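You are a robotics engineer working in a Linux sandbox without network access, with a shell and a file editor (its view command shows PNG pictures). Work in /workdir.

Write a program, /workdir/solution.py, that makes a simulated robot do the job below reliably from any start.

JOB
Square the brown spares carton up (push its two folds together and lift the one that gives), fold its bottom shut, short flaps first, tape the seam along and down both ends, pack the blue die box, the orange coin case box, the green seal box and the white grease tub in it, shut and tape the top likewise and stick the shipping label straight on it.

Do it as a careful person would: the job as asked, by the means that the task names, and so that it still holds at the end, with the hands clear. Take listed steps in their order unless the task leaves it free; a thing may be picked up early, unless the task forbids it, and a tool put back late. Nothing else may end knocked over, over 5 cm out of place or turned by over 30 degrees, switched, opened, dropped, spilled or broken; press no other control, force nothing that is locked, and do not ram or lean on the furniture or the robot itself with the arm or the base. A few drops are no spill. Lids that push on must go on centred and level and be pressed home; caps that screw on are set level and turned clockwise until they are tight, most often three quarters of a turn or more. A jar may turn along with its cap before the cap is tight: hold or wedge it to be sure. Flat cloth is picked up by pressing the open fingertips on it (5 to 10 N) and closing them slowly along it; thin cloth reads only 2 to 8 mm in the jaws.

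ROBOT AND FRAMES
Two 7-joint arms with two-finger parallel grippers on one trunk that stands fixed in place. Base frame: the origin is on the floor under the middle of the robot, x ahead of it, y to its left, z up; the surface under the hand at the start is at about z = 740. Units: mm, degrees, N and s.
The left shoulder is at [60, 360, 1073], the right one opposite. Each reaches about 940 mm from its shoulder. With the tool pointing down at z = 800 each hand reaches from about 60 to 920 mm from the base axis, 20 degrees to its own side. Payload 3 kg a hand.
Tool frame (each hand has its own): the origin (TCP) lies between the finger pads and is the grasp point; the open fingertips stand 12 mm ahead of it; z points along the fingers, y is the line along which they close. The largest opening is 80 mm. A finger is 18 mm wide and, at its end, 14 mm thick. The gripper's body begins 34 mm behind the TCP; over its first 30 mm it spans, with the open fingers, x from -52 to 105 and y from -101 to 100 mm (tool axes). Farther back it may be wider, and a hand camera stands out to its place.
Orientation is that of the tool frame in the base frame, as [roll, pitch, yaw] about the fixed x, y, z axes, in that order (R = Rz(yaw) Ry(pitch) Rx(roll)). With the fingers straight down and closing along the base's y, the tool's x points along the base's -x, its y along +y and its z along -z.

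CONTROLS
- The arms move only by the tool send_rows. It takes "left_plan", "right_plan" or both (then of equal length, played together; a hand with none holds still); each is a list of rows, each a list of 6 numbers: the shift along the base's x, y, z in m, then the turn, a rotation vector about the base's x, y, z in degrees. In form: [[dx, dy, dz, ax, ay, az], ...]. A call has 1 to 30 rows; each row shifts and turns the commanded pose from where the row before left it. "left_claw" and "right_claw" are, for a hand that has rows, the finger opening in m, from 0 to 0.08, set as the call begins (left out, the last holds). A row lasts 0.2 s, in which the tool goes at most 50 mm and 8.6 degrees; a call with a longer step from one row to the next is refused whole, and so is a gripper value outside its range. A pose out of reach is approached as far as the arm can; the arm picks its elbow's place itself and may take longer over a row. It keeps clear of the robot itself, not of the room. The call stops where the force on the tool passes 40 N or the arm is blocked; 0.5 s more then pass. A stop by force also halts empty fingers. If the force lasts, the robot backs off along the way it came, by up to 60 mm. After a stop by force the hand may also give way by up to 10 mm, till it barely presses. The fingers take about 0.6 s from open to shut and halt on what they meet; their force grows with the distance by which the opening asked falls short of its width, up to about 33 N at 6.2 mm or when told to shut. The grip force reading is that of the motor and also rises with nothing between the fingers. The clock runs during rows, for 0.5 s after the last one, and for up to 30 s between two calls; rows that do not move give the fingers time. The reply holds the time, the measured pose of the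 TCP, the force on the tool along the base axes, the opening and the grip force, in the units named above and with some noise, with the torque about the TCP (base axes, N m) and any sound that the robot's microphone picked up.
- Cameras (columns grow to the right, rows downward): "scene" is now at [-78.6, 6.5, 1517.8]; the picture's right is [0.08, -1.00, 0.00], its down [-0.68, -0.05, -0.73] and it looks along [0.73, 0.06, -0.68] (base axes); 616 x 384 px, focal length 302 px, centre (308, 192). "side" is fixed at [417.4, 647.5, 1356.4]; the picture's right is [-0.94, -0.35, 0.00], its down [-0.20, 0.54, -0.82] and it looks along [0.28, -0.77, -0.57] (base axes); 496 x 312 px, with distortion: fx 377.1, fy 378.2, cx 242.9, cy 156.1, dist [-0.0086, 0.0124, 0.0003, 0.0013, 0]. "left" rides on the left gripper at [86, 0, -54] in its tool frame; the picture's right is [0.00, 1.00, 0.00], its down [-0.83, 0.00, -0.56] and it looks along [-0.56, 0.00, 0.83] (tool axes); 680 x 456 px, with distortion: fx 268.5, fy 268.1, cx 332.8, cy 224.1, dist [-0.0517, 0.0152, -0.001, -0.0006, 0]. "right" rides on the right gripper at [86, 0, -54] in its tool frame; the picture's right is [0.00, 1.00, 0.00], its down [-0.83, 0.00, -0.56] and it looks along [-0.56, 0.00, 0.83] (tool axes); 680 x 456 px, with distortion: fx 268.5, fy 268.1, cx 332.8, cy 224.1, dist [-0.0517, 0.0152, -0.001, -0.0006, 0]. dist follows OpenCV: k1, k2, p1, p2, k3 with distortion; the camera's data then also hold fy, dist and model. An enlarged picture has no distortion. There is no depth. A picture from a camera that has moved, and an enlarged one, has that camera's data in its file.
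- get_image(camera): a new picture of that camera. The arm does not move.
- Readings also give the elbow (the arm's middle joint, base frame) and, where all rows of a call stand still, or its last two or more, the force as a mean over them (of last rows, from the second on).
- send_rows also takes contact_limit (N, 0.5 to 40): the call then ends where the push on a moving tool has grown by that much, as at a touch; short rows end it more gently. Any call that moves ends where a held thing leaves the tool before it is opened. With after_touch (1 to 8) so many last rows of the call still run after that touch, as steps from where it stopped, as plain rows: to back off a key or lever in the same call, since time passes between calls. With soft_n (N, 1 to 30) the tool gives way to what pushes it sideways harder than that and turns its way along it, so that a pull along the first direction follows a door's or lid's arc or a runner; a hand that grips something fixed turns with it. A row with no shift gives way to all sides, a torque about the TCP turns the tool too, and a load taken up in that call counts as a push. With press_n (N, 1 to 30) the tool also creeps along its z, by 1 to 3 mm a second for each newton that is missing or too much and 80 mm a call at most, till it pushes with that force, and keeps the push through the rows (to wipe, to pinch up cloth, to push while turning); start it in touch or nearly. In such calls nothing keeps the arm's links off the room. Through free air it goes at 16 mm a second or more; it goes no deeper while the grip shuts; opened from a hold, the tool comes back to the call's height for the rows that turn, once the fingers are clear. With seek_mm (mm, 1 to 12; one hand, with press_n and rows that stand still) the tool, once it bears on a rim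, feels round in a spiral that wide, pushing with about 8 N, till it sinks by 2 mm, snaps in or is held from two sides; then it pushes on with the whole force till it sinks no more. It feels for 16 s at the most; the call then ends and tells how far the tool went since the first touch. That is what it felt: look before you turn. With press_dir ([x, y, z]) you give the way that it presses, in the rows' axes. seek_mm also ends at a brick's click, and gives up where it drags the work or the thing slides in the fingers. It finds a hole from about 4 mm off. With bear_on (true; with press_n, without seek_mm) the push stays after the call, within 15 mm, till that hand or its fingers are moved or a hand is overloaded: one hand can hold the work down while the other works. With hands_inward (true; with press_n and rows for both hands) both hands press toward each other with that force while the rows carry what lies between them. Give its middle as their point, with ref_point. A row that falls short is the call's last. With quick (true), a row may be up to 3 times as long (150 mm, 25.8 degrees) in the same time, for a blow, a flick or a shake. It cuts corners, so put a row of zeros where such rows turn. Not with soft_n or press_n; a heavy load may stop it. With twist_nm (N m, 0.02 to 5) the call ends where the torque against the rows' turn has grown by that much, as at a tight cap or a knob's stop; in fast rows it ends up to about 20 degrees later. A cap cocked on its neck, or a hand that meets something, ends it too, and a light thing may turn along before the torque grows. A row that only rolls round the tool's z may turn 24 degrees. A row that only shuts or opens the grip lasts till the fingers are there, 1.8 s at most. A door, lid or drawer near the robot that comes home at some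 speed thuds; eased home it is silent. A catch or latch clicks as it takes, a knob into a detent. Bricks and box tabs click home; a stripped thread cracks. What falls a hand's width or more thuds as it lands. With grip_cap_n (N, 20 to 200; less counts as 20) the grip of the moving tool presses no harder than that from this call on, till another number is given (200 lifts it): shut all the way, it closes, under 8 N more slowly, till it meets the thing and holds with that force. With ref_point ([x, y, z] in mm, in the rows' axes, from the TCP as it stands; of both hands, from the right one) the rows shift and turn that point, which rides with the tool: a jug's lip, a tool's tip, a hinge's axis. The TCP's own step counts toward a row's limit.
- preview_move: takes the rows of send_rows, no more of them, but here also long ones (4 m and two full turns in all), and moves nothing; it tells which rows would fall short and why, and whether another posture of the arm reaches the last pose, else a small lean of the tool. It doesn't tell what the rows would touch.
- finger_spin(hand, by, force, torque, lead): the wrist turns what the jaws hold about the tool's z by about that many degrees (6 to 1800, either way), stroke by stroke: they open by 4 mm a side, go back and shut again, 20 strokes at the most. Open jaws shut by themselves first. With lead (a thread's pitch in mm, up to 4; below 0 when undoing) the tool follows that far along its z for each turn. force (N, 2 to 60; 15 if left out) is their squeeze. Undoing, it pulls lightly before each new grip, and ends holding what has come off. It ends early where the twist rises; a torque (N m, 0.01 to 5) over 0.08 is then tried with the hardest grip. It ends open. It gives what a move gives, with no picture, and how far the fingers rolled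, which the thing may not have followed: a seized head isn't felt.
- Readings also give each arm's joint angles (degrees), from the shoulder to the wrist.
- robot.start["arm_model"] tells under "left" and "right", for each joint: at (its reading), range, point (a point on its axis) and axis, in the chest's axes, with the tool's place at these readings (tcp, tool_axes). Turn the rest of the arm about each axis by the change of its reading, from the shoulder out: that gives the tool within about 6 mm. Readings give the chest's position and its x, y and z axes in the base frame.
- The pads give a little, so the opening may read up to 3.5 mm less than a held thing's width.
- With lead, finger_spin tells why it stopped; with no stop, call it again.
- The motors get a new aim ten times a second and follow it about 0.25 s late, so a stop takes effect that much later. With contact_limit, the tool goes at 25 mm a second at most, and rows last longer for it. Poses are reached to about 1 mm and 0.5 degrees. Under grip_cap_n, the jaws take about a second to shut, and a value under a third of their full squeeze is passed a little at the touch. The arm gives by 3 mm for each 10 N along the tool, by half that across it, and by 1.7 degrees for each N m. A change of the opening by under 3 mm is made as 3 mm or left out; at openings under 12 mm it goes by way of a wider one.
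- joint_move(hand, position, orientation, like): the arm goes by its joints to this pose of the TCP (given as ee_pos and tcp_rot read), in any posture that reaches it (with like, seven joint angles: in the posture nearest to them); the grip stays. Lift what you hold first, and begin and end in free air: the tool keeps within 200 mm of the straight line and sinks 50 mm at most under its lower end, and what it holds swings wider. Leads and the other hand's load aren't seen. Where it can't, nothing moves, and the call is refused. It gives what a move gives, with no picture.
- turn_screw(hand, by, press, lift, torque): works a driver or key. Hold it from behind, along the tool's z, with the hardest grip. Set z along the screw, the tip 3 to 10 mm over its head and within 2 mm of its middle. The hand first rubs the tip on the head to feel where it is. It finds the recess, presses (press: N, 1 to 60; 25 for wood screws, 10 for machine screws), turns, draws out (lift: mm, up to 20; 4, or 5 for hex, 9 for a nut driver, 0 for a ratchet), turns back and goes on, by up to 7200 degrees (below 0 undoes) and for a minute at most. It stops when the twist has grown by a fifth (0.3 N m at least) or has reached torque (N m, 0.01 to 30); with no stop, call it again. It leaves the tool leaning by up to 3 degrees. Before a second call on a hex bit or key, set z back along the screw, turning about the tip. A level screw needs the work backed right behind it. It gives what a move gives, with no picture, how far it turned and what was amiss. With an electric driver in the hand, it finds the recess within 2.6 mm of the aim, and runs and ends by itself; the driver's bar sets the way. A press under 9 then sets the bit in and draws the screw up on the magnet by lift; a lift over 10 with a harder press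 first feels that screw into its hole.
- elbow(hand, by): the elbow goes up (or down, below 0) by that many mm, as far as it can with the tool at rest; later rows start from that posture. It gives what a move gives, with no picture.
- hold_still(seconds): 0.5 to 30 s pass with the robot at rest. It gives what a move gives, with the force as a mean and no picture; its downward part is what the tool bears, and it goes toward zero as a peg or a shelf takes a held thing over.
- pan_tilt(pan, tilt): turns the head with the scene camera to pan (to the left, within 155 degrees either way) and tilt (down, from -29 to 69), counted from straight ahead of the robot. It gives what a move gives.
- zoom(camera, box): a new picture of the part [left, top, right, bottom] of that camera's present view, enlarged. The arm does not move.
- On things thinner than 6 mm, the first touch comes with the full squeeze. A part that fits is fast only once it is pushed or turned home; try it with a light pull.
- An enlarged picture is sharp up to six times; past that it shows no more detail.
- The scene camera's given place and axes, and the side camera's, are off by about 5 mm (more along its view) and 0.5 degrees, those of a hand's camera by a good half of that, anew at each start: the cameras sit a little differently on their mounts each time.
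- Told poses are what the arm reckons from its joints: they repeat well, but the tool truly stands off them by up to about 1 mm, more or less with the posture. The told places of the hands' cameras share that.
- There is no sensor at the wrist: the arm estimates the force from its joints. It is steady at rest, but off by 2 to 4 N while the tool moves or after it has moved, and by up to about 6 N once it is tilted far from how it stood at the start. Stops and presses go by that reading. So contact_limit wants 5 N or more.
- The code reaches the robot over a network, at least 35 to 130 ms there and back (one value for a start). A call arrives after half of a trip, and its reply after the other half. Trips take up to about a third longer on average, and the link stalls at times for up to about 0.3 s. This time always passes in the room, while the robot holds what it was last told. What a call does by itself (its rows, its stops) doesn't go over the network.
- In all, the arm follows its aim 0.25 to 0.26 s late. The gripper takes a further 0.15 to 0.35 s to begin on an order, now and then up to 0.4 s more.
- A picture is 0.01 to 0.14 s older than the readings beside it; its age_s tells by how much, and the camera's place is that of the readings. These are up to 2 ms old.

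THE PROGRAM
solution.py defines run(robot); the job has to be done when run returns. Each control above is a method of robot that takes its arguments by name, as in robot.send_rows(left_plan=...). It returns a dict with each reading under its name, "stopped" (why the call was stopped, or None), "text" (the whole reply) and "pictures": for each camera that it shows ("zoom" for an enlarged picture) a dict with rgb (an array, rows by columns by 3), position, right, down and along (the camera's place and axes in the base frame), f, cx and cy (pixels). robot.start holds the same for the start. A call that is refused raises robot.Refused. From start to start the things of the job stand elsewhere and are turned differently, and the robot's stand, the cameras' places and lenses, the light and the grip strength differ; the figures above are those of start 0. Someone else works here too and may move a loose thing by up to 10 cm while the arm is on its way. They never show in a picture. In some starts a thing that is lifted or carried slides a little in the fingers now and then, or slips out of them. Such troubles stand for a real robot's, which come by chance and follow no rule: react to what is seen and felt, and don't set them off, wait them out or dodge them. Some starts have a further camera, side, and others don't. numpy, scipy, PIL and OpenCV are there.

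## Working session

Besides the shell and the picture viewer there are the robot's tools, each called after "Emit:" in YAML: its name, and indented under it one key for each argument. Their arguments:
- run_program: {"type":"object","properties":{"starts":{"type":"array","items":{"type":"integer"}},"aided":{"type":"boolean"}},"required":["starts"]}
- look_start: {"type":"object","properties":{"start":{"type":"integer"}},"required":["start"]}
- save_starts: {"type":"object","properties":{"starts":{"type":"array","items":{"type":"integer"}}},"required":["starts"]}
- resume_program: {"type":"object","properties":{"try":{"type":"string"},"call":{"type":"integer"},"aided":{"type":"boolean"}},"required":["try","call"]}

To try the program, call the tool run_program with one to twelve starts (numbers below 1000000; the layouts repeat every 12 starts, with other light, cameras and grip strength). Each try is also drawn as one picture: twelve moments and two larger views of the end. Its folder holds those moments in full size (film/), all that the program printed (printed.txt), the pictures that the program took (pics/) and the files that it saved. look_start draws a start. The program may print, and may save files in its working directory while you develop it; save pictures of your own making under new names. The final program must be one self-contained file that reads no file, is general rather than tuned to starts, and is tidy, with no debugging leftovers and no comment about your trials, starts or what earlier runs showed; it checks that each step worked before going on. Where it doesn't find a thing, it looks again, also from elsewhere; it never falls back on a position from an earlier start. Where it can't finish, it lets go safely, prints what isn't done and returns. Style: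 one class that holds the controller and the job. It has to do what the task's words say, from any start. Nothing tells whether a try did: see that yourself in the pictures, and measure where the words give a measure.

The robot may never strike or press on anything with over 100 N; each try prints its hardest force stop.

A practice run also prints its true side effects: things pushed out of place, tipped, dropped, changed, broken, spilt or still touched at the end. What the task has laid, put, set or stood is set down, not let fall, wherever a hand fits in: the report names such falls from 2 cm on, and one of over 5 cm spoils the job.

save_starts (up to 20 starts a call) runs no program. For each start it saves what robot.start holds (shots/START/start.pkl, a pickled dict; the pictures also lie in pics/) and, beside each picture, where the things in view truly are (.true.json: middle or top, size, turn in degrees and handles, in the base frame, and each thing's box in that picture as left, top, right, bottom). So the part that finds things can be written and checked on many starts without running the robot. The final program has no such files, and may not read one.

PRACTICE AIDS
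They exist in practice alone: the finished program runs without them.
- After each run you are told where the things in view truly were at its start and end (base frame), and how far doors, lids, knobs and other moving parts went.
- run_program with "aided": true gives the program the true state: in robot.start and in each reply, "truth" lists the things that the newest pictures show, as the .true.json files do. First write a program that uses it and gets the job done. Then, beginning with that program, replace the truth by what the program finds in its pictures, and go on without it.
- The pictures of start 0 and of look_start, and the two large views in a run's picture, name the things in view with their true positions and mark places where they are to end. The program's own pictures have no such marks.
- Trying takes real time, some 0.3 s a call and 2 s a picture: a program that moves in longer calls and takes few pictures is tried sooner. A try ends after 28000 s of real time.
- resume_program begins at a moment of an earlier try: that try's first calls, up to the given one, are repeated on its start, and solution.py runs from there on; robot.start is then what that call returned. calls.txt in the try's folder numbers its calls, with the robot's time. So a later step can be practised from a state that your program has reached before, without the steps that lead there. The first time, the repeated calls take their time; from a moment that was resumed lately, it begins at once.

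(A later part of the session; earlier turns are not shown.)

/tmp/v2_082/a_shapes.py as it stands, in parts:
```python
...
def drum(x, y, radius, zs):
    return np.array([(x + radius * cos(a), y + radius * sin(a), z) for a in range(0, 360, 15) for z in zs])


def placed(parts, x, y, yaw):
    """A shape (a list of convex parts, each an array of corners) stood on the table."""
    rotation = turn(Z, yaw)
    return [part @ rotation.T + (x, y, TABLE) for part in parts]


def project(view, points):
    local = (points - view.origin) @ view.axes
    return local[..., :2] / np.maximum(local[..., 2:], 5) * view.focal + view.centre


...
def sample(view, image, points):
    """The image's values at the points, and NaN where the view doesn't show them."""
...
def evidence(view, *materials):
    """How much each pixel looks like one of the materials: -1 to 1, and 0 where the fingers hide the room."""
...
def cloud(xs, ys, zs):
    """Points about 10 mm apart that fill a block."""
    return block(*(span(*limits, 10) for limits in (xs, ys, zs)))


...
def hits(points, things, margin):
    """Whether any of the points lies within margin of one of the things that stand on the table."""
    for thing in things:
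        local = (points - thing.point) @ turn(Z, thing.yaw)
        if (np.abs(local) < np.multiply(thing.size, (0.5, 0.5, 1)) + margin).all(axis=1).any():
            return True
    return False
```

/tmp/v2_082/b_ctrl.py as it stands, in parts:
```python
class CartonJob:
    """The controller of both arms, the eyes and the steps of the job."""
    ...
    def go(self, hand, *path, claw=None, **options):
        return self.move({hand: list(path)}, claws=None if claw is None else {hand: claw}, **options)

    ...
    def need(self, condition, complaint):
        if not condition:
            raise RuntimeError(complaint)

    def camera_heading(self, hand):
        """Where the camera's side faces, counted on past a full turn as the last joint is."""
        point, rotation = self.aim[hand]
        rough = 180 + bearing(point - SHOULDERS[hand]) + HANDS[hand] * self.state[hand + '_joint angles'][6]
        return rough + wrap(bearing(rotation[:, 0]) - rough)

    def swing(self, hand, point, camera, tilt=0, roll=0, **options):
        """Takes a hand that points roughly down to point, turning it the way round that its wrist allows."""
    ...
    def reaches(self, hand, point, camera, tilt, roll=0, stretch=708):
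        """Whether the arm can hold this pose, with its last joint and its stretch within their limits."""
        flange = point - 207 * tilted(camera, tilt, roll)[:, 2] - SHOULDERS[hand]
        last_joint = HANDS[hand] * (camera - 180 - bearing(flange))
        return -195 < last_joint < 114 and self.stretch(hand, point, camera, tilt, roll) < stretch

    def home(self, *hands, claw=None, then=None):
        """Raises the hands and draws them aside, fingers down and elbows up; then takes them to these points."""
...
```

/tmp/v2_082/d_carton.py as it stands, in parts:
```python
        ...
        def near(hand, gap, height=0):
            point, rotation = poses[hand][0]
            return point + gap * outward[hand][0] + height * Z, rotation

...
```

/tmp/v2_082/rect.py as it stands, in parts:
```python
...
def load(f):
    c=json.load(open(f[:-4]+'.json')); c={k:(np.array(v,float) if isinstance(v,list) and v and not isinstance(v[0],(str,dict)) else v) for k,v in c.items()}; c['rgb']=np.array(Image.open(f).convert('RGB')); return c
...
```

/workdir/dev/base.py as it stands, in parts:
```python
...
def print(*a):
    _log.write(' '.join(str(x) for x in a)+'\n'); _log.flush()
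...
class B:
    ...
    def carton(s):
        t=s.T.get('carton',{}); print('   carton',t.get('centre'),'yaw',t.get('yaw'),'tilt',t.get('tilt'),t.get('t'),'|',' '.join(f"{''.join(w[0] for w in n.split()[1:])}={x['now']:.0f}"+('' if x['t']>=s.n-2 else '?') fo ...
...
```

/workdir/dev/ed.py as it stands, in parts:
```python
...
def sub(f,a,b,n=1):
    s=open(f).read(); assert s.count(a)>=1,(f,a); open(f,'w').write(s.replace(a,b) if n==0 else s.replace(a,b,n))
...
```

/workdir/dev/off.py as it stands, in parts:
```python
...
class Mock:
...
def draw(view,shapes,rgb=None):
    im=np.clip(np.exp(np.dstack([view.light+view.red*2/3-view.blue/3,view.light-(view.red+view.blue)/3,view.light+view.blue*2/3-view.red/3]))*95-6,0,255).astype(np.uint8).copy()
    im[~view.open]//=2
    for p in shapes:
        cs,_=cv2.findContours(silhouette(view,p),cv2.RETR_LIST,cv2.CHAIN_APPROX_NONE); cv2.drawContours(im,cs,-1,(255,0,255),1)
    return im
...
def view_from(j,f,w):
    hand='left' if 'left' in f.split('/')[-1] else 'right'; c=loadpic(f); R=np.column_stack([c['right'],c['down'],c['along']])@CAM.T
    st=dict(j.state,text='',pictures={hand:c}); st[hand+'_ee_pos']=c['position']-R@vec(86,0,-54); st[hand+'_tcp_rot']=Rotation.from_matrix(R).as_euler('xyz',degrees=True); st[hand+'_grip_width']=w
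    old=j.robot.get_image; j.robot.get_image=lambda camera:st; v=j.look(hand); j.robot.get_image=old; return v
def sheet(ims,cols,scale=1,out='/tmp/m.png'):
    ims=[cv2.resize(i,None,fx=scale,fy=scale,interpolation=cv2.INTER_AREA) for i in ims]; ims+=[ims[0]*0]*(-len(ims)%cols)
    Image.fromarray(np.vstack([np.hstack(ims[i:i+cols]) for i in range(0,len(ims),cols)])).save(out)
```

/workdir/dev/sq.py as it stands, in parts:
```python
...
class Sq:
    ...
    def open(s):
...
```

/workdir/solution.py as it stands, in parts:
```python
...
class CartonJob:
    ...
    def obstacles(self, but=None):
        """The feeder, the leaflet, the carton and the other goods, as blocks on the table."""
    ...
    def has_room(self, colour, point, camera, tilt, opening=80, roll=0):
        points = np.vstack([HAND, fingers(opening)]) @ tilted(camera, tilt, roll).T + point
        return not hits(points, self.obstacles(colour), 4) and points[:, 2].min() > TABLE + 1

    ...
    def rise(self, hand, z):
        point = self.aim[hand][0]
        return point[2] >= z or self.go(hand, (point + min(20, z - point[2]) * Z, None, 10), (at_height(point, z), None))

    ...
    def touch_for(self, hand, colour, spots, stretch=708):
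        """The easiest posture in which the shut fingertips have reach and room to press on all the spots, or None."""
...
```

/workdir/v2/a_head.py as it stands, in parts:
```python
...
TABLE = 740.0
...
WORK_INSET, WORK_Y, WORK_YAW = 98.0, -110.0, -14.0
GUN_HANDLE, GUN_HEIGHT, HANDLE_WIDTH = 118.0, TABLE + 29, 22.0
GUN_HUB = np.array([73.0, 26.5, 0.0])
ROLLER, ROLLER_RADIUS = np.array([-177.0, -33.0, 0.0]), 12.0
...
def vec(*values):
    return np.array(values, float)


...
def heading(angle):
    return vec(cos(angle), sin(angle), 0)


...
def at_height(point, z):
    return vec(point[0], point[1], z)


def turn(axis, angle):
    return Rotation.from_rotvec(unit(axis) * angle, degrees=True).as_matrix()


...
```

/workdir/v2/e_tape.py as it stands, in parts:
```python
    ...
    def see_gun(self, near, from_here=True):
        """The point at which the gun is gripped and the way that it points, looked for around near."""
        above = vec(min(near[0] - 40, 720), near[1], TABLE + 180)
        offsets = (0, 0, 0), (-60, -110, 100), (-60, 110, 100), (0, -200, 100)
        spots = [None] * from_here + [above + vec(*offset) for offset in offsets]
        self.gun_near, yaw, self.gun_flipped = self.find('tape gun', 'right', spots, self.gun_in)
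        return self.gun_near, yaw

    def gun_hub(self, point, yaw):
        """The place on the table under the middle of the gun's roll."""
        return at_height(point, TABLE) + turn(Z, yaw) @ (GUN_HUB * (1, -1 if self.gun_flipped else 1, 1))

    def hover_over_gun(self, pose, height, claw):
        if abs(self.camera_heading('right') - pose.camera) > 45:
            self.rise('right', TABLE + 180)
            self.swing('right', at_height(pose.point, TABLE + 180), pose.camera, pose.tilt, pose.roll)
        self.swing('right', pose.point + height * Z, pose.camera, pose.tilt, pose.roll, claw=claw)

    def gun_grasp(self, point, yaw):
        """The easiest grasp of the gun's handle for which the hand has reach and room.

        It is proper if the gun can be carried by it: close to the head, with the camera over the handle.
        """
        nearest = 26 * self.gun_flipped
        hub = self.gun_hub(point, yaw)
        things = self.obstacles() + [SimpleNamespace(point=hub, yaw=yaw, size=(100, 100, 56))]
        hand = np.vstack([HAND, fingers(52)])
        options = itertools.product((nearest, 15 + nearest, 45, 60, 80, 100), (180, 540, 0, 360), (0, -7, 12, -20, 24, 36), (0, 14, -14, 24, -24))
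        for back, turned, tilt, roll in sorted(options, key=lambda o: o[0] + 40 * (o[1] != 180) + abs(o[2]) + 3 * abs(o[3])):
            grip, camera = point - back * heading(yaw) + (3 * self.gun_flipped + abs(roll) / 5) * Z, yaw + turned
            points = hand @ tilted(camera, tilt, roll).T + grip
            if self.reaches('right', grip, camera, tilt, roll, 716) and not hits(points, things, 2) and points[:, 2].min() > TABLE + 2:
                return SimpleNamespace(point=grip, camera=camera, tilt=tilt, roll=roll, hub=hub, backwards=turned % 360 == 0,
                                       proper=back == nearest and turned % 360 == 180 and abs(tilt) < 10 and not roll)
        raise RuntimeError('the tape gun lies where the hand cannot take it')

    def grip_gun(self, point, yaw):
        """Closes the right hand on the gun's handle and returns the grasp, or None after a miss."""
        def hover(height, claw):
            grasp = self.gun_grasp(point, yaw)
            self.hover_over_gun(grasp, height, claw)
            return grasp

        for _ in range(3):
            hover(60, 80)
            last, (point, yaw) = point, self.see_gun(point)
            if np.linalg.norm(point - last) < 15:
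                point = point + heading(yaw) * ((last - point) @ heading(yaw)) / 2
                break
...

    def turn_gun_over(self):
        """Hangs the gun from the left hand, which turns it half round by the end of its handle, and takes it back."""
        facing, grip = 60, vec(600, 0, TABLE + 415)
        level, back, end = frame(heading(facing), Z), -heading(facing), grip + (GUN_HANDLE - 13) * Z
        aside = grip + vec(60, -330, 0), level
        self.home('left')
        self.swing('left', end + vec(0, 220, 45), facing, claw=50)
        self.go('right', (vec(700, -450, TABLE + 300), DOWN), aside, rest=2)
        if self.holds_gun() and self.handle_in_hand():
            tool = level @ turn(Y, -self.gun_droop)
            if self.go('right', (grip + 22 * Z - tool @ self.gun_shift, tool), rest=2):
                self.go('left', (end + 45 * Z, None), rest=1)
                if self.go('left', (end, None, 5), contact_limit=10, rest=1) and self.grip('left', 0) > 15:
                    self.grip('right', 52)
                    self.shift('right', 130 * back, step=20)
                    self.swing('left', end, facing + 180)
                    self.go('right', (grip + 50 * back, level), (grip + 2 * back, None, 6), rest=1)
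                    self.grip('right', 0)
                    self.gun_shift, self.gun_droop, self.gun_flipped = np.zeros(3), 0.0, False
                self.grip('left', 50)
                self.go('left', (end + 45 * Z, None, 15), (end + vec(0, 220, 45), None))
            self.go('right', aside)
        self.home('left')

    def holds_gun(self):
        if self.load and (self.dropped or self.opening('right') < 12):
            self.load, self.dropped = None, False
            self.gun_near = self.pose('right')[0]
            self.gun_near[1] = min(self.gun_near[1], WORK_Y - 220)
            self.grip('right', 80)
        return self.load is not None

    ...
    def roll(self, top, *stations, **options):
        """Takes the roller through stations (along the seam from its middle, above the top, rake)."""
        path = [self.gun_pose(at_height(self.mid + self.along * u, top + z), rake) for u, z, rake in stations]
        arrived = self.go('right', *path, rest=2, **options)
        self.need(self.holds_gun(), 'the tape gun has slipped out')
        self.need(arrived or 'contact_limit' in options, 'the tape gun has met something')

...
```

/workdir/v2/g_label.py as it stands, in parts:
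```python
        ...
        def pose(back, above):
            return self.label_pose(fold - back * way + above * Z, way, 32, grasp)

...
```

```bash
cd /workdir; cut -c1-150 runs/085_start55/log.txt
```

```text
#120 262s swing r[ 720 -560  920] w80 
  gun [ 745.1 -620.5] 15.9 g0.94 err [-1.   0.5] 0.9
#122 264s swing r[ 809 -575  850] w0 
#123 268s slide_gun r[ 809 -575  810] w0 
#124 272s slide_gun r[ 715 -521  810] e[ 0.  -1.   2.2] F[ 1 -2  6] w0 
#125 274s rise r[ 714 -520  919] w0 
#126 275s swing r[ 674 -522  919] w80 
  gun [ 649.8 -568.1] 16.6 g0.95 err [-4.  -0.1] 0.6
hub [ 712.1 -521.8  740. ]
#128 277s swing r[ 609 -568  920] w80 
  gun [ 652.3 -567.5] 16.6 g0.94 err [-1.4  0.6] 0.6
#130 279s swing r[ 651 -568  828] w80 
  gun [ 648.  -569.4] 16.3 g0.88 err [-5.8 -1.4] 0.3
#132 280s swing r[ 650 -569  814] w52 
#133 283s grip_gun r[ 650 -568  768] w52 
#134 285s grip_gun r[ 649 -569  769] w22 
#135 286s take_gun r[ 650 -569  799] w22 
#136 288s swing r[ 735 -479  808] w22 
#137 288s run r[ 735 -480  789] w22 
#138 294s swing r[ 799 -480  789] w22 
#139 297s run r[ 844 -300  772] w22 
#140 299s release r[ 844 -300  772] w52 
#141 300s rise r[ 844 -300  920] w52 
#142 306s swing r[ 719 -300  920] w80 
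  gun [ 837.6 -299.6] 170.3 g0.91 err [-2.3 -0.6] 0.3
   !! 145 ['stopped in row 3 (right hand): the force on the tool passed its limit at 40 N (the readings are from after the stop); the commanded pose i
#145 308s swing r[ 742 -308  881] w67 
#146 309s slide_gun r[ 745 -308  873] w67 
#148 319s slide_gun r[ 715 -519  872] w67 
#149 320s rise r[ 714 -519  919] w67 
#150 321s swing r[ 674 -518  920] w80 
#152 324s swing r[ 614 -628 1020] w80 
  gun [ 839.6 -300.1] 172.0 g0.85
hub [ 763.6 -316.2  740. ]
#154 330s swing r[ 840 -300  920] w80 
#155 331s swing r[ 839 -300  829] w80 
  gun [ 846.1 -300.1] 169.7 g0.83 err [ 6.2 -1.2] -0.3
#157 333s swing r[ 843 -299  814] w52 
#158 335s grip_gun r[ 843 -298  768] w52 
#159 337s grip_gun r[ 843 -299  769] w22 
#160 339s swing r[ 843 -299  770] w22 
#161 341s run r[ 799 -479  772] F[-1  0 -4] w22 
#162 342s release r[ 800 -479  772] w52 
#163 344s rise r[ 800 -480  920] w52 
#164 350s swing r[ 719 -480  920] w80 
  gun [ 795.1 -479.9] -160.2 g0.95 err [-1.4 -1.1] -0.2
#166 352s swing r[ 794 -480  830] w80 
  gun [ 794.8 -480.3] -160.0 g0.96 err [-1.7 -1.5] -0.0
#168 354s swing r[ 794 -480  814] w52 
#169 356s grip_gun r[ 794 -480  769] w52 
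#170 358s grip_gun r[ 794 -480  769] w22 
#171 364s drag_gun r[ 647 -481  772] F[-1 -2 -4] w22 
#172 366s drag_gun r[ 646 -481  772] w52 
#173 368s rise r[ 646 -481  920] w52 
#174 372s swing r[ 606 -481  920] w80 
  gun [ 642.8 -480. ] -50.5 g0.93 err [-1.5 -0.5] -0.5
#176 374s rise r[ 606 -481  920] w80 
#177 377s swing r[ 642 -480  920] w80 
#178 378s swing r[ 641 -480  829] w80 
  gun [ 640.2 -474.3] -50.2 g0.94 err [-4.1  5.1] -0.2
#180 380s swing r[ 640 -477  814] w52 
#181 382s grip_gun r[ 640 -476  769] w52 
#182 384s grip_gun r[ 640 -476  770] w22 
#183 386s take_gun r[ 635 -494  799] e[-2.1  0.3  0. ] F[-1  0 -4] w22 
#184 389s swing r[ 733 -480  810] F[-1 -1 -4] w22 
```

```bash
cd /workdir; cat > /tmp/e.py <<'EOF'
exec(open('/workdir/dev/ed.py').read())
s=open('e_tape.py').read()
a=s.index('    def gun_hub('); b=s.index('    def turn_gun_over(')
s=s[:a]+'''    def gun_hub(self, point, yaw):
        """The top of the gun's roll."""
        return at_height(point, TABLE) + turn(Z, yaw) @ (GUN_HUB * (1, -1 if self.gun_flipped else 1, 1))

    def off_carton(self, point):
        """The shift that takes a gun at point far enough to the right of the carton to turn it."""
        return -max(0, (point - self.mid) @ self.across + 370) * self.across * (0.5, 1, 1)

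    def hover_over_gun(self, pose, height, claw):
        if self.aim['right'][0][2] > TABLE + 120 or abs(self.camera_heading('right') - pose.camera) > 30:
            self.rise('right', TABLE + 200)
            self.swing('right', at_height(pose.point, TABLE + 200), pose.camera, pose.tilt, pose.roll, claw=claw)
        return self.swing('right', pose.point + height * Z, pose.camera, pose.tilt, pose.roll, claw=claw)

    def gun_grasp(self, point, yaw):
        """The grasp of the handle, close to the head, or None. If the wrist needs it, the hand is backwards."""
        grip = point + self.gun_flipped * (3 * Z - 26 * heading(yaw))
        for turned, tilt in ((180, 0), (540, 0), (180, -7), (360, 0)):
            if self.reaches('right', grip, yaw + turned, tilt, stretch=716) and self.has_room(None, grip, yaw + turned, tilt, 52):
                return SimpleNamespace(point=grip, camera=yaw + turned, tilt=tilt, roll=0, backwards=turned == 360)
        return None

    def grip_gun(self, point, yaw):
        """Closes the right hand on the gun's handle and returns the grasp; None after a miss or if there is none."""
        steady = False
        for _ in range(4):
            grasp = self.gun_grasp(point, yaw)
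            if grasp is None:
                self.slide_gun(self.gun_hub(point, yaw))
                return None
            self.hover_over_gun(grasp, *((45, 52) if steady else (60, 80)))
            if steady:
                break
            last, (point, yaw) = point, self.see_gun(point)
            steady = np.linalg.norm(point - last) < 15
            point = point + steady * heading(yaw) * ((last - point) @ heading(yaw)) / 2
        else:
            return None
        self.go('right', (grasp.point, None, 5), contact_limit=14, rest=1)
        if np.linalg.norm(self.pose('right')[0] - grasp.point) < 5 and 19 < self.grip('right', 0, grip_cap_n=200) < 25:
            return grasp
        self.grip('right', 52)
        self.rise('right', TABLE + 130)
        return None

    def slide_gun(self, hub):
        """Presses the shut fingertips on the gun's roll and slides it to where there is room to grip it."""
        target = vec(self.edge + 160, -510, hub[2])
        touch = self.touch_for('right', None, np.array([hub, (hub + target + self.off_carton(hub)) / 2, target]), 716)
        self.need(touch, 'the tape gun lies out of reach')
        if self.hover_over_gun(touch, 40, 0):
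            self.go('right', (touch.point - 10 * Z, None, 3), contact_limit=7)
            z = self.pose('right')[0][2] - 2
            self.go('right', (at_height(touch.point, z), None, 1), *[(at_height(p, z), None, 10) for p in touch.way[1:]], rest=1)
            self.gun_near = target
        self.rise('right', TABLE + 200)

    def drag_gun_round(self, grasp):
        """Turns the gun on the table, from a backward grasp, till its handle points towards the robot."""
        start = grasp.point + 3 * Z
        self.gun_near = vec(self.edge + 120, -500, start[2])
        self.go('right', (start + self.off_carton(start), None), step=12)
        self.swing('right', self.gun_near, 310, step=12, spin=5)
        self.grip('right', 52)
        self.rise('right', TABLE + 200)

    def take_gun(self):
        """Finds the gun, grips it by its handle, close to its head, and brings it next to the carton."""
        for _ in range(8):
            point, yaw = self.see_gun(self.gun_near, False)
            self.gun_place = self.gun_place or (point, yaw)
            if self.gun_flipped or np.linalg.norm((point - self.aim['left'][0])[:2]) < 260:
                self.home('left')
            grasp = self.grip_gun(point, yaw)
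            if grasp and grasp.backwards:
                self.drag_gun_round(grasp)
            elif grasp:
                self.load, self.dropped = ('right', 'gun'), False
                self.gun_shift, self.gun_droop = np.zeros(3), 0.0
                lifted = at_height(grasp.point, GUN_HEIGHT + 30)
                self.go('right', (grasp.point + 20 * Z, None, 10), (lifted, None), (lifted + self.off_carton(lifted), None, 30))
                if self.holds_gun():
                    self.swing('right', vec(735, -480, GUN_HEIGHT + 40), 180)
                if self.holds_gun() and self.gun_flipped:
                    self.turn_gun_over()
                if self.holds_gun():
                    return
        raise RuntimeError('cannot take the tape gun')

'''+s[b:]
open('e_tape.py','w').write(s)
sub('a_head.py',"np.array([73.0, 26.5, 0.0])","np.array([73.0, 26.5, 58.0])")
sub('e_tape.py',"above = vec(min(near[0] - 40, 720), near[1], TABLE + 180)","above = vec(min(near[0] - 40, 720), min(near[1], WORK_Y - 230), TABLE + 185)")
sub('e_tape.py',"""            self.gun_near[1] = min(self.gun_near[1], WORK_Y - 220)
""","")
EOF
python3 /tmp/e.py; cd /workdir; cat > dev/gg.py <<'EOF'
exec(open('/workdir/dev/off.py').read())
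import collections
j=CartonJob(Mock(0)); vars(j).update(pickle.load(open('/workdir/runs/083_start51/cp9.pkl','rb')))
rng=np.random.default_rng(1)
for edge,h in ((540,103),(585,177)):
  j.edge=edge; j.mid=vec(edge+98,-110,740); j.yaw=-14; j.carton_block=0,(228,158,h); C=collections.Counter(); bad=[]; t=time.time()
  for k in range(400):
    hub=vec(rng.uniform(edge+40,930),rng.uniform(-680,-150),740); yaw=rng.uniform(-180,180); j.gun_flipped=bool(rng.random()<.4); s=1-2*j.gun_flipped
    p=at_height(hub-turn(Z,yaw)@(GUN_HUB*(1,s,1)),GUN_HEIGHT)
    body=np.vstack([cloud((-118,19),(-11,11),(1,1)),drum(73,26.5*s,54,(1,)),cloud((120,189),(-45*s,0),(1,1))])@turn(Z,yaw).T+at_height(p,740)
    if hits(body,j.obstacles(),0): continue
    g=j.gun_grasp(p,yaw)
    if g: C['back' if g.backwards else 'proper']+=1; continue
    hub=j.gun_hub(p,yaw); target=vec(edge+160,-510,hub[2]); way=np.array([hub,(hub+target+j.off_carton(hub))/2,target]); tc=j.touch_for('right',None,way,716)
    if tc is None: C['none']+=1; bad.append((*hub[:2],yaw)); continue
    C['slide']+=1
    C['slidehit']+=any(hits(body+(way[0]+(way[1]-way[0])*s-hub),j.obstacles(),-5) for s in(.3,.6,1))
    C['after none']+=j.gun_grasp(p+(target-hub),yaw) is None
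  print(edge,dict(C),time.time()-t); print([tuple(int(x) for x in b) for b in bad])
EOF
python3 dev/gg.py
```

```text
540 {'proper': 186, 'slide': 56, 'slidehit': 0, 'after none': 0, 'back': 16} 2.0467216968536377
[]
585 {'proper': 170, 'back': 26, 'slide': 88, 'slidehit': 0, 'after none': 6} 3.1881465911865234
[]
```

```bash
cd /workdir; sed -i 's/target = vec(self.edge + 160, -510, hub\[2\])/target = vec(710, -510, hub[2])/' v2/e_tape.py; sed -i 's/target=vec(edge+160,-510/target=vec(710,-510/' dev/gg.py; python3 dev/gg.py; python3 dev/dry.py 2>&1 | tail -3; v2/go 5 5 083_start55
```

```text
540 {'proper': 186, 'slide': 56, 'slidehit': 0, 'after none': 0, 'back': 16} 2.122067928314209
[]
585 {'proper': 170, 'back': 26, 'slide': 88, 'slidehit': 0, 'after none': 0} 3.3685507774353027
[]
fold the top shut 148
tape the top 189
stick the label on 210
/workdir/runs/083_start55/cp5.pkl call 119
```

Emit:
resume_program:
  try: "083_start55"
  call: 119
  aided: true

```text
start 55: the program ran to its end; ended at 852 s after 249 calls; force stops 0; side effects: none; picture: runs/086_start55/film.png
truly, at the start (base frame, mm): brown spares carton middle [697.0, -230.0, 742.0], turned -100.0 degrees; blue die box middle [628.0, -48.0, 760.0], turned -16.0 degrees; brown spares carton inside top [654.0, -222.0, 818.0], turned -100.0 degrees; orange coin case box middle [638.0, 75.0, 757.0], turned -170.0 degrees; green seal box middle [721.0, 201.0, 752.0], turned 88.0 degrees; white grease tub middle [757.0, 55.0, 759.0], turned 48.0 degrees; shipping label middle [855.0, 32.0, 815.0], turned -87.0 degrees; brown spares carton back bottom flap middle [583.0, -361.0, 751.0], turned to 0.0 degrees (shut 90.0, open 0.0); brown spares carton front bottom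 flap middle [610.0, -214.0, 742.0], turned to 0.0 degrees (shut 90.0, open 0.0); brown spares carton back wall middle [671.0, -377.0, 751.0], turned to 178.0 degrees (shut 90.0, open 0.0); brown spares carton left bottom flap middle [620.0, -180.0, 748.0], turned to 0.0 degrees (shut 90.0, open 0.0); brown spares carton right wall middle [665.0, -412.0, 744.0], turned to 2.0 degrees (shut 90.0, open 0.0); brown spares carton left wall middle [704.0, -195.0, 748.0], turned to 2.0 degrees (shut 90.0, open 0.0); brown spares carton back top flap middle [758.0, -393.0, 751.0], turned to 0.0 degrees (shut 90.0, open 0.0); label feeder middle [881.0, 34.0, 777.0], turned -87.0 degrees; brown spares carton front top flap middle [785.0, -245.0, 742.0], turned to 0.0 degrees (shut 90.0, open 0.0)
truly, at the end (base frame, mm): brown spares carton middle [644.0, -185.0, 866.0], turned -15.0 degrees; blue die box middle [635.0, 403.0, 760.0], turned -14.0 degrees; brown spares carton inside top [664.0, -111.0, 911.0], turned -15.0 degrees; orange coin case box middle [636.0, 323.0, 757.0], turned -104.0 degrees; green seal box middle [635.0, 562.0, 752.0], turned 76.0 degrees; white grease tub middle [635.0, 478.0, 759.0], turned 123.0 degrees; shipping label middle [855.0, 32.0, 815.0], turned -87.0 degrees; brown spares carton right bottom flap middle [738.0, -129.0, 913.0], turned to 91.0 degrees (shut 90.0, open 0.0); brown spares carton front bottom flap middle [654.0, -148.0, 917.0], turned to 90.1 degrees (shut 90.0, open 0.0); brown spares carton right wall middle [775.0, -140.0, 866.0], turned to 87.4 degrees (shut 90.0, open 0.0); brown spares carton back bottom flap middle [680.0, -75.0, 917.0], turned to 90.2 degrees (shut 90.0, open 0.0); brown spares carton left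 bottom flap middle [595.0, -94.0, 913.0], turned to 89.9 degrees (shut 90.0, open 0.0); brown spares carton back wall middle [690.0, -38.0, 866.0], turned to 92.6 degrees (shut 90.0, open 0.0); brown spares carton right top flap middle [775.0, -140.0, 782.0], turned to -0.0 degrees (shut 90.0, open 0.0); brown spares carton front top flap middle [644.0, -184.0, 778.0], turned to 1.0 degrees (shut 90.0, open 0.0); brown spares carton left wall middle [559.0, -82.0, 866.0], turned to 87.4 degrees (shut 90.0, open 0.0)
truly, parts that move: brown spares carton back bottom flap turns from 90 (shut) to 0 (open) degrees: 0 at the start, 0 to 90.3 on the way, 90.2 at the end; brown spares carton front bottom flap turns from 90 (shut) to 0 (open) degrees: 0 at the start, 0 to 90.3 on the way, 90.1 at the end; brown spares carton back wall turns from 90 (shut) to 0 (open) degrees: 178 at the start, 92.6 to 178 on the way, 92.6 at the end; brown spares carton left bottom flap turns from 90 (shut) to 0 (open) degrees: 0 at the start, 0 to 90.1 on the way, 89.9 at the end; brown spares carton right wall turns from 90 (shut) to 0 (open) degrees: 2 at the start, 2 to 87.4 on the way, 87.4 at the end; brown spares carton left wall turns from 90 (shut) to 0 (open) degrees: 2 at the start, 2 to 87.4 on the way, 87.4 at the end; brown spares carton back top flap turns from 90 (shut) to 0 (open) degrees: 0 at the start, -0.6 to 1.2 on the way, 0.3 at the end; brown spares carton front top flap turns from 90 (shut) to 0 (open) degrees: 0 at the start, 0 to 2.1 on the way, 1 at the end
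```

```bash
cd /workdir; dev/lg 086_start55 5 | grep -v "^  gun\|half" | cut -c1-170; dev/lg 086_start55 5 all | grep -n -B8 -A8 "OOR" | head -40 | cut -c1-150
```

```text
== 5 tape the bottom @119 259s
  in hand 18.2 [0.  0.  1.5] true 18.1 [-2.6 -0.4  2.4]
  listen far end 2 True
  listen near end 1 True
   q right [ 38  -2   0 164 160  68 -69]
  in hand 18.2 [-2.5  0.   1.5] true 18.4 [-5.2 -0.1  2.3]
  carton [ 659.8 -107. ] -16.8 [] grade 0.93 err u 1.7 v 1.3 yaw -1.8
   carton [638.0, -182.0, 866.0] yaw -15.0 tilt 90 168 | bbf=90 fbf=90 lbf=90 rbf=91 lw=87 rw=87
  cover False [[100.0, 100.0, 47.0, 92.0], [100.0, 100.0, 100.0, 100.0]]
  carton [ 659.5 -108.9] -16.1 [77.4 50.2  2.1] grade 0.95 err u 1.8 v -0.6 yaw -1.1
   carton [638.0, -182.0, 866.0] yaw -15.0 tilt 90 177 | bbf=90 fbf=90 lbf=90 rbf=91 lw=87 rw=87
  in hand 18.2 [0.  0.  1.5] true 19.3 [-2.8 -0.7  4. ]
  listen far end 2 True
  listen near end 1 True
   q right [ 29  -2   9 164 160  68 -69]
  in hand 18.2 [-3.4  0.   1.5] true 19.5 [-4.9 -0.   4.2]
  carton [ 662.2 -108. ] -16.7 [] grade 0.94 err u 1.0 v 1.3 yaw -1.7
   carton [641.0, -183.0, 866.0] yaw -15.0 tilt 90 233 | bbf=90 fbf=90 lbf=90 rbf=91 lw=87 rw=87
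  cover False [[100.0, 100.0, 44.0, 92.0], [100.0, 100.0, 100.0, 100.0]]
  carton [ 662.2 -108.3] -15.4 [81.  57.   2.9] grade 0.95 err u 1.1 v 0.9 yaw -0.4
   carton [641.0, -183.0, 866.0] yaw -15.0 tilt 90 242 | bbf=90 fbf=90 lbf=90 rbf=91 lw=87 rw=87
  in hand 18.2 [0.  0.  1.5] true 19.0 [-3.1  0.   2.7]
  listen far end 2 True
  listen near end 1 True
   q right [ 12  -2  26 164 159  68 -68]
  in hand 18.2 [-4.5  0.   1.5] true 18.3 [-5.5  0.7  3. ]
  carton [ 662.9 -108.4] -16.6 [] grade 0.93 err u 0.6 v 1.7 yaw -1.6
   carton [642.0, -184.0, 866.0] yaw -15.0 tilt 90 298 | bbf=90 fbf=90 lbf=90 rbf=91 lw=87 rw=87
  cover False [[100.0, 100.0, 44.0, 83.0], [100.0, 100.0, 100.0, 100.0]]
  carton [ 663.8 -109.2] -16.3 [75.  57.   1.8] grade 0.96 err u 1.7 v 1.2 yaw -1.3
   carton [642.0, -184.0, 866.0] yaw -15.0 tilt 90 307 | bbf=90 fbf=90 lbf=90 rbf=91 lw=87 rw=87
  in hand 18.2 [0.  0.  1.5] true 19.4 [-4.6 -0.2  4.9]
  listen far end 1 True
  listen near end 1 True
   q right [ 53  -1 -15 163 161  68 -70]
  in hand 18.2 [-5.9  0.   1.5] true 19.8 [-6.1  0.3  4.7]
  carton [ 665.4 -109.2] -16.5 [] grade 0.92 err u 1.0 v 2.0 yaw -1.5
   carton [644.0, -185.0, 866.0] yaw -15.0 tilt 90 362 | bbf=90 fbf=90 lbf=90 rbf=91 lw=87 rw=87
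  cover False [[100.0, 100.0, 44.0, 83.0], [100.0, 100.0, 100.0, 100.0]]
Traceback (most recent call last):
RuntimeError: the tape does not go on
```

```bash
cd /workdir; ls runs/086_start55/pics | grep right.png | head -12; cat > /tmp/a.py <<'EOF'
exec(open('/workdir/dev/off.py').read())
j=CartonJob(Mock(0)); d='/workdir/runs/086_start55'; st=pickle.load(open('/workdir/runs/083_start55/cp6.pkl','rb')); j.mount=st['mount']; j.table_tone=st['table_tone']
ims=[]
for f in sorted(glob.glob(d+'/pics/*_right.json')):
    c=json.load(open(f))
    if c['along'][0]<-0.3 and c['along'][2]<-.5 and c['position'][0]>780:
        v=view_from(j,f[:-5]+'.png',80); ev=evidence(v,'tape'); h=180.4; end=113.4
        im=draw(v,[]); e=(np.dstack([ev]*3)*127+128).astype(np.uint8)
        for P in placed([cloud((0,end-10),(-10,10),(h,h)),cloud((end,end),(-10,10),(h-38,h-16))],659.8,-107,-16.8):
            for q in project(v,P): cv2.circle(e,tuple(int(x) for x in q.round()),1,(255,0,0),-1)
            print(np.round(sample(v,v.red,P)[1::3]*100),np.round(sample(v,v.blue,P)[1::3]*100),np.round(sample(v,v.light,P)[1::3]*100))
        ims+=[im,e]; break
sheet(ims,2,1)
EOF
rm -f /tmp/m.png; python3 /tmp/a.py
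```

```text
152_right.png
156_right.png
166_right.png
193_right.png
200_right.png
205_right.png
209_right.png
211_right.png
215_right.png
227_right.png
231_right.png
241_right.png
[50. 50. 49. 49. 47. 46. 44. 41. 38. 35. 31. 28.] [-79. -78. -73. -65. -60. -54. -47. -39. -31. -25. -18. -15.] [ -9. -10. -11.  -8.  -4.  -2.   1.   7.  12.  19.  27.  34.]
[49. 46. 43. 46.] [-70. -67. -57. -62.] [-68. -63. -56. -60.]
```

View /tmp/m.png

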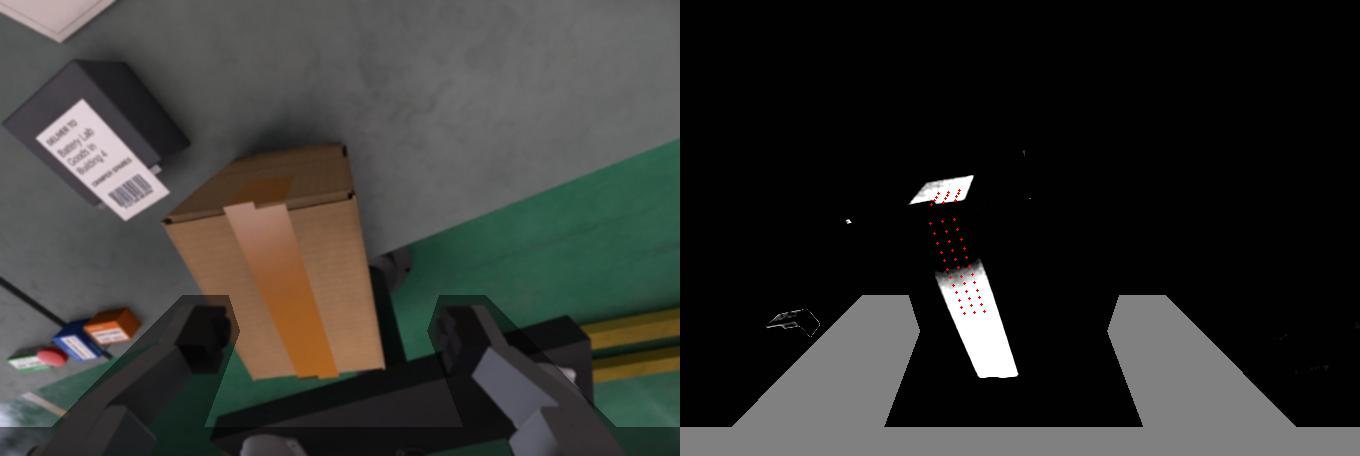

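```bash
cd /workdir/v2; ls -la; wc -l *.py; cat go; cat mk; ls /workdir; ls /workdir/tries 2>/dev/null | tail -5
```

```text
total 204
drwxr-xr-x 2 agent agent  4096 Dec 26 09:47 .
drwxr-xr-x 8 agent agent  4096 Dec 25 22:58 ..
-rw-r--r-- 1 agent agent  3325 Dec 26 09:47 a_head.py
-rw-r--r-- 1 agent agent  8665 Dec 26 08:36 a_shapes.py
-rw-r--r-- 1 agent agent  8382 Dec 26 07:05 b_ctrl.py
-rw-r--r-- 1 agent agent 12279 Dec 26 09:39 c_eyes.py
-rw-r--r-- 1 agent agent 13158 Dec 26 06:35 d_carton.py
-rw-r--r-- 1 agent agent 16086 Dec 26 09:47 e_tape.py
-rw-r--r-- 1 agent agent 19968 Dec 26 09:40 f_goods.py
-rw-r--r-- 1 agent agent 11208 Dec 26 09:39 g_label.py
-rwxr-xr-x 1 agent agent   545 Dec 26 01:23 go
-rwxr-xr-x 1 agent agent   260 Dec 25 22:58 mk
-rw-r--r-- 1 agent agent   875 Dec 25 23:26 rect.py
-rw-r--r-- 1 agent agent  6963 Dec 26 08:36 truth.py
-rw-r--r-- 1 agent agent  1043 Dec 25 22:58 x1.py
-rw-r--r-- 1 agent agent   858 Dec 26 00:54 x10.py
-rw-r--r-- 1 agent agent  6408 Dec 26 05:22 x11.py
-rw-r--r-- 1 agent agent   944 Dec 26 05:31 x12.py
-rw-r--r-- 1 agent agent  2407 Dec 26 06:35 x13.py
-rw-r--r-- 1 agent agent   554 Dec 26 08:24 x14.py
-rw-r--r-- 1 agent agent  1421 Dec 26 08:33 x15.py
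-rw-r--r-- 1 agent agent  3552 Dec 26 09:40 x16.py
-rw-r--r-- 1 agent agent  2725 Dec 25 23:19 x2.py
-rw-r--r-- 1 agent agent  1676 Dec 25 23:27 x3.py
-rw-r--r-- 1 agent agent  2812 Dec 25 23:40 x4.py
-rw-r--r-- 1 agent agent   999 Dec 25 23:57 x5.py
-rw-r--r-- 1 agent agent  1018 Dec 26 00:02 x6.py
-rw-r--r-- 1 agent agent  1706 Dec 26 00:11 x7.py
-rw-r--r-- 1 agent agent   255 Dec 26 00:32 x8.py
-rw-r--r-- 1 agent agent  1649 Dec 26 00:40 x9.py
-rw-r--r-- 1 agent agent  2664 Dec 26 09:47 xx.py
    97 a_head.py
   183 a_shapes.py
   166 b_ctrl.py
   199 c_eyes.py
   219 d_carton.py
   281 e_tape.py
   348 f_goods.py
   225 g_label.py
    13 rect.py
   103 truth.py
    10 x1.py
    13 x10.py
    25 x11.py
    18 x12.py
     8 x13.py
    13 x14.py
    21 x15.py
    11 x16.py
    31 x2.py
    19 x3.py
    31 x4.py
    10 x5.py
    12 x6.py
    19 x7.py
     3 x8.py
    19 x9.py
     2 xx.py
  2099 total
#!/usr/bin/env python3
# go [first last [rundir]] [q]
import sys,glob,base64,pickle,subprocess
a=sys.argv[1:]; loud='q' not in a; a=[x for x in a if x!='q']; first,last=(int(a[0]),int(a[1])) if a else (0,99); st=None
if first:
    f=glob.glob(f'/workdir/runs/{a[2]}*/**/cp{first}.pkl',recursive=True)[0]; b=open(f,'rb').read(); st=base64.b64encode(b).decode(); print(f,'call',pickle.loads(b)['n'])
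open('/workdir/v2/xx.py','w').write(f'def run(robot):\n    work(robot,{first},{last},{st!r},{loud})\n')
subprocess.run(['/workdir/v2/mk','xx.py'])
#!/bin/sh
cd /workdir/v2; cat a_*.py b_*.py $(ls c_*.py 2>/dev/null) d_*.py $(ls e_*.py f_*.py g_*.py 2>/dev/null) truth.py "$@" > ../solution.py; python3 -m pyflakes ../solution.py 2>/dev/null; python3 -c "import ast;ast.parse(open('../solution.py').read())"
dev
pics
runs
shots
solution.py
start0
v2
```

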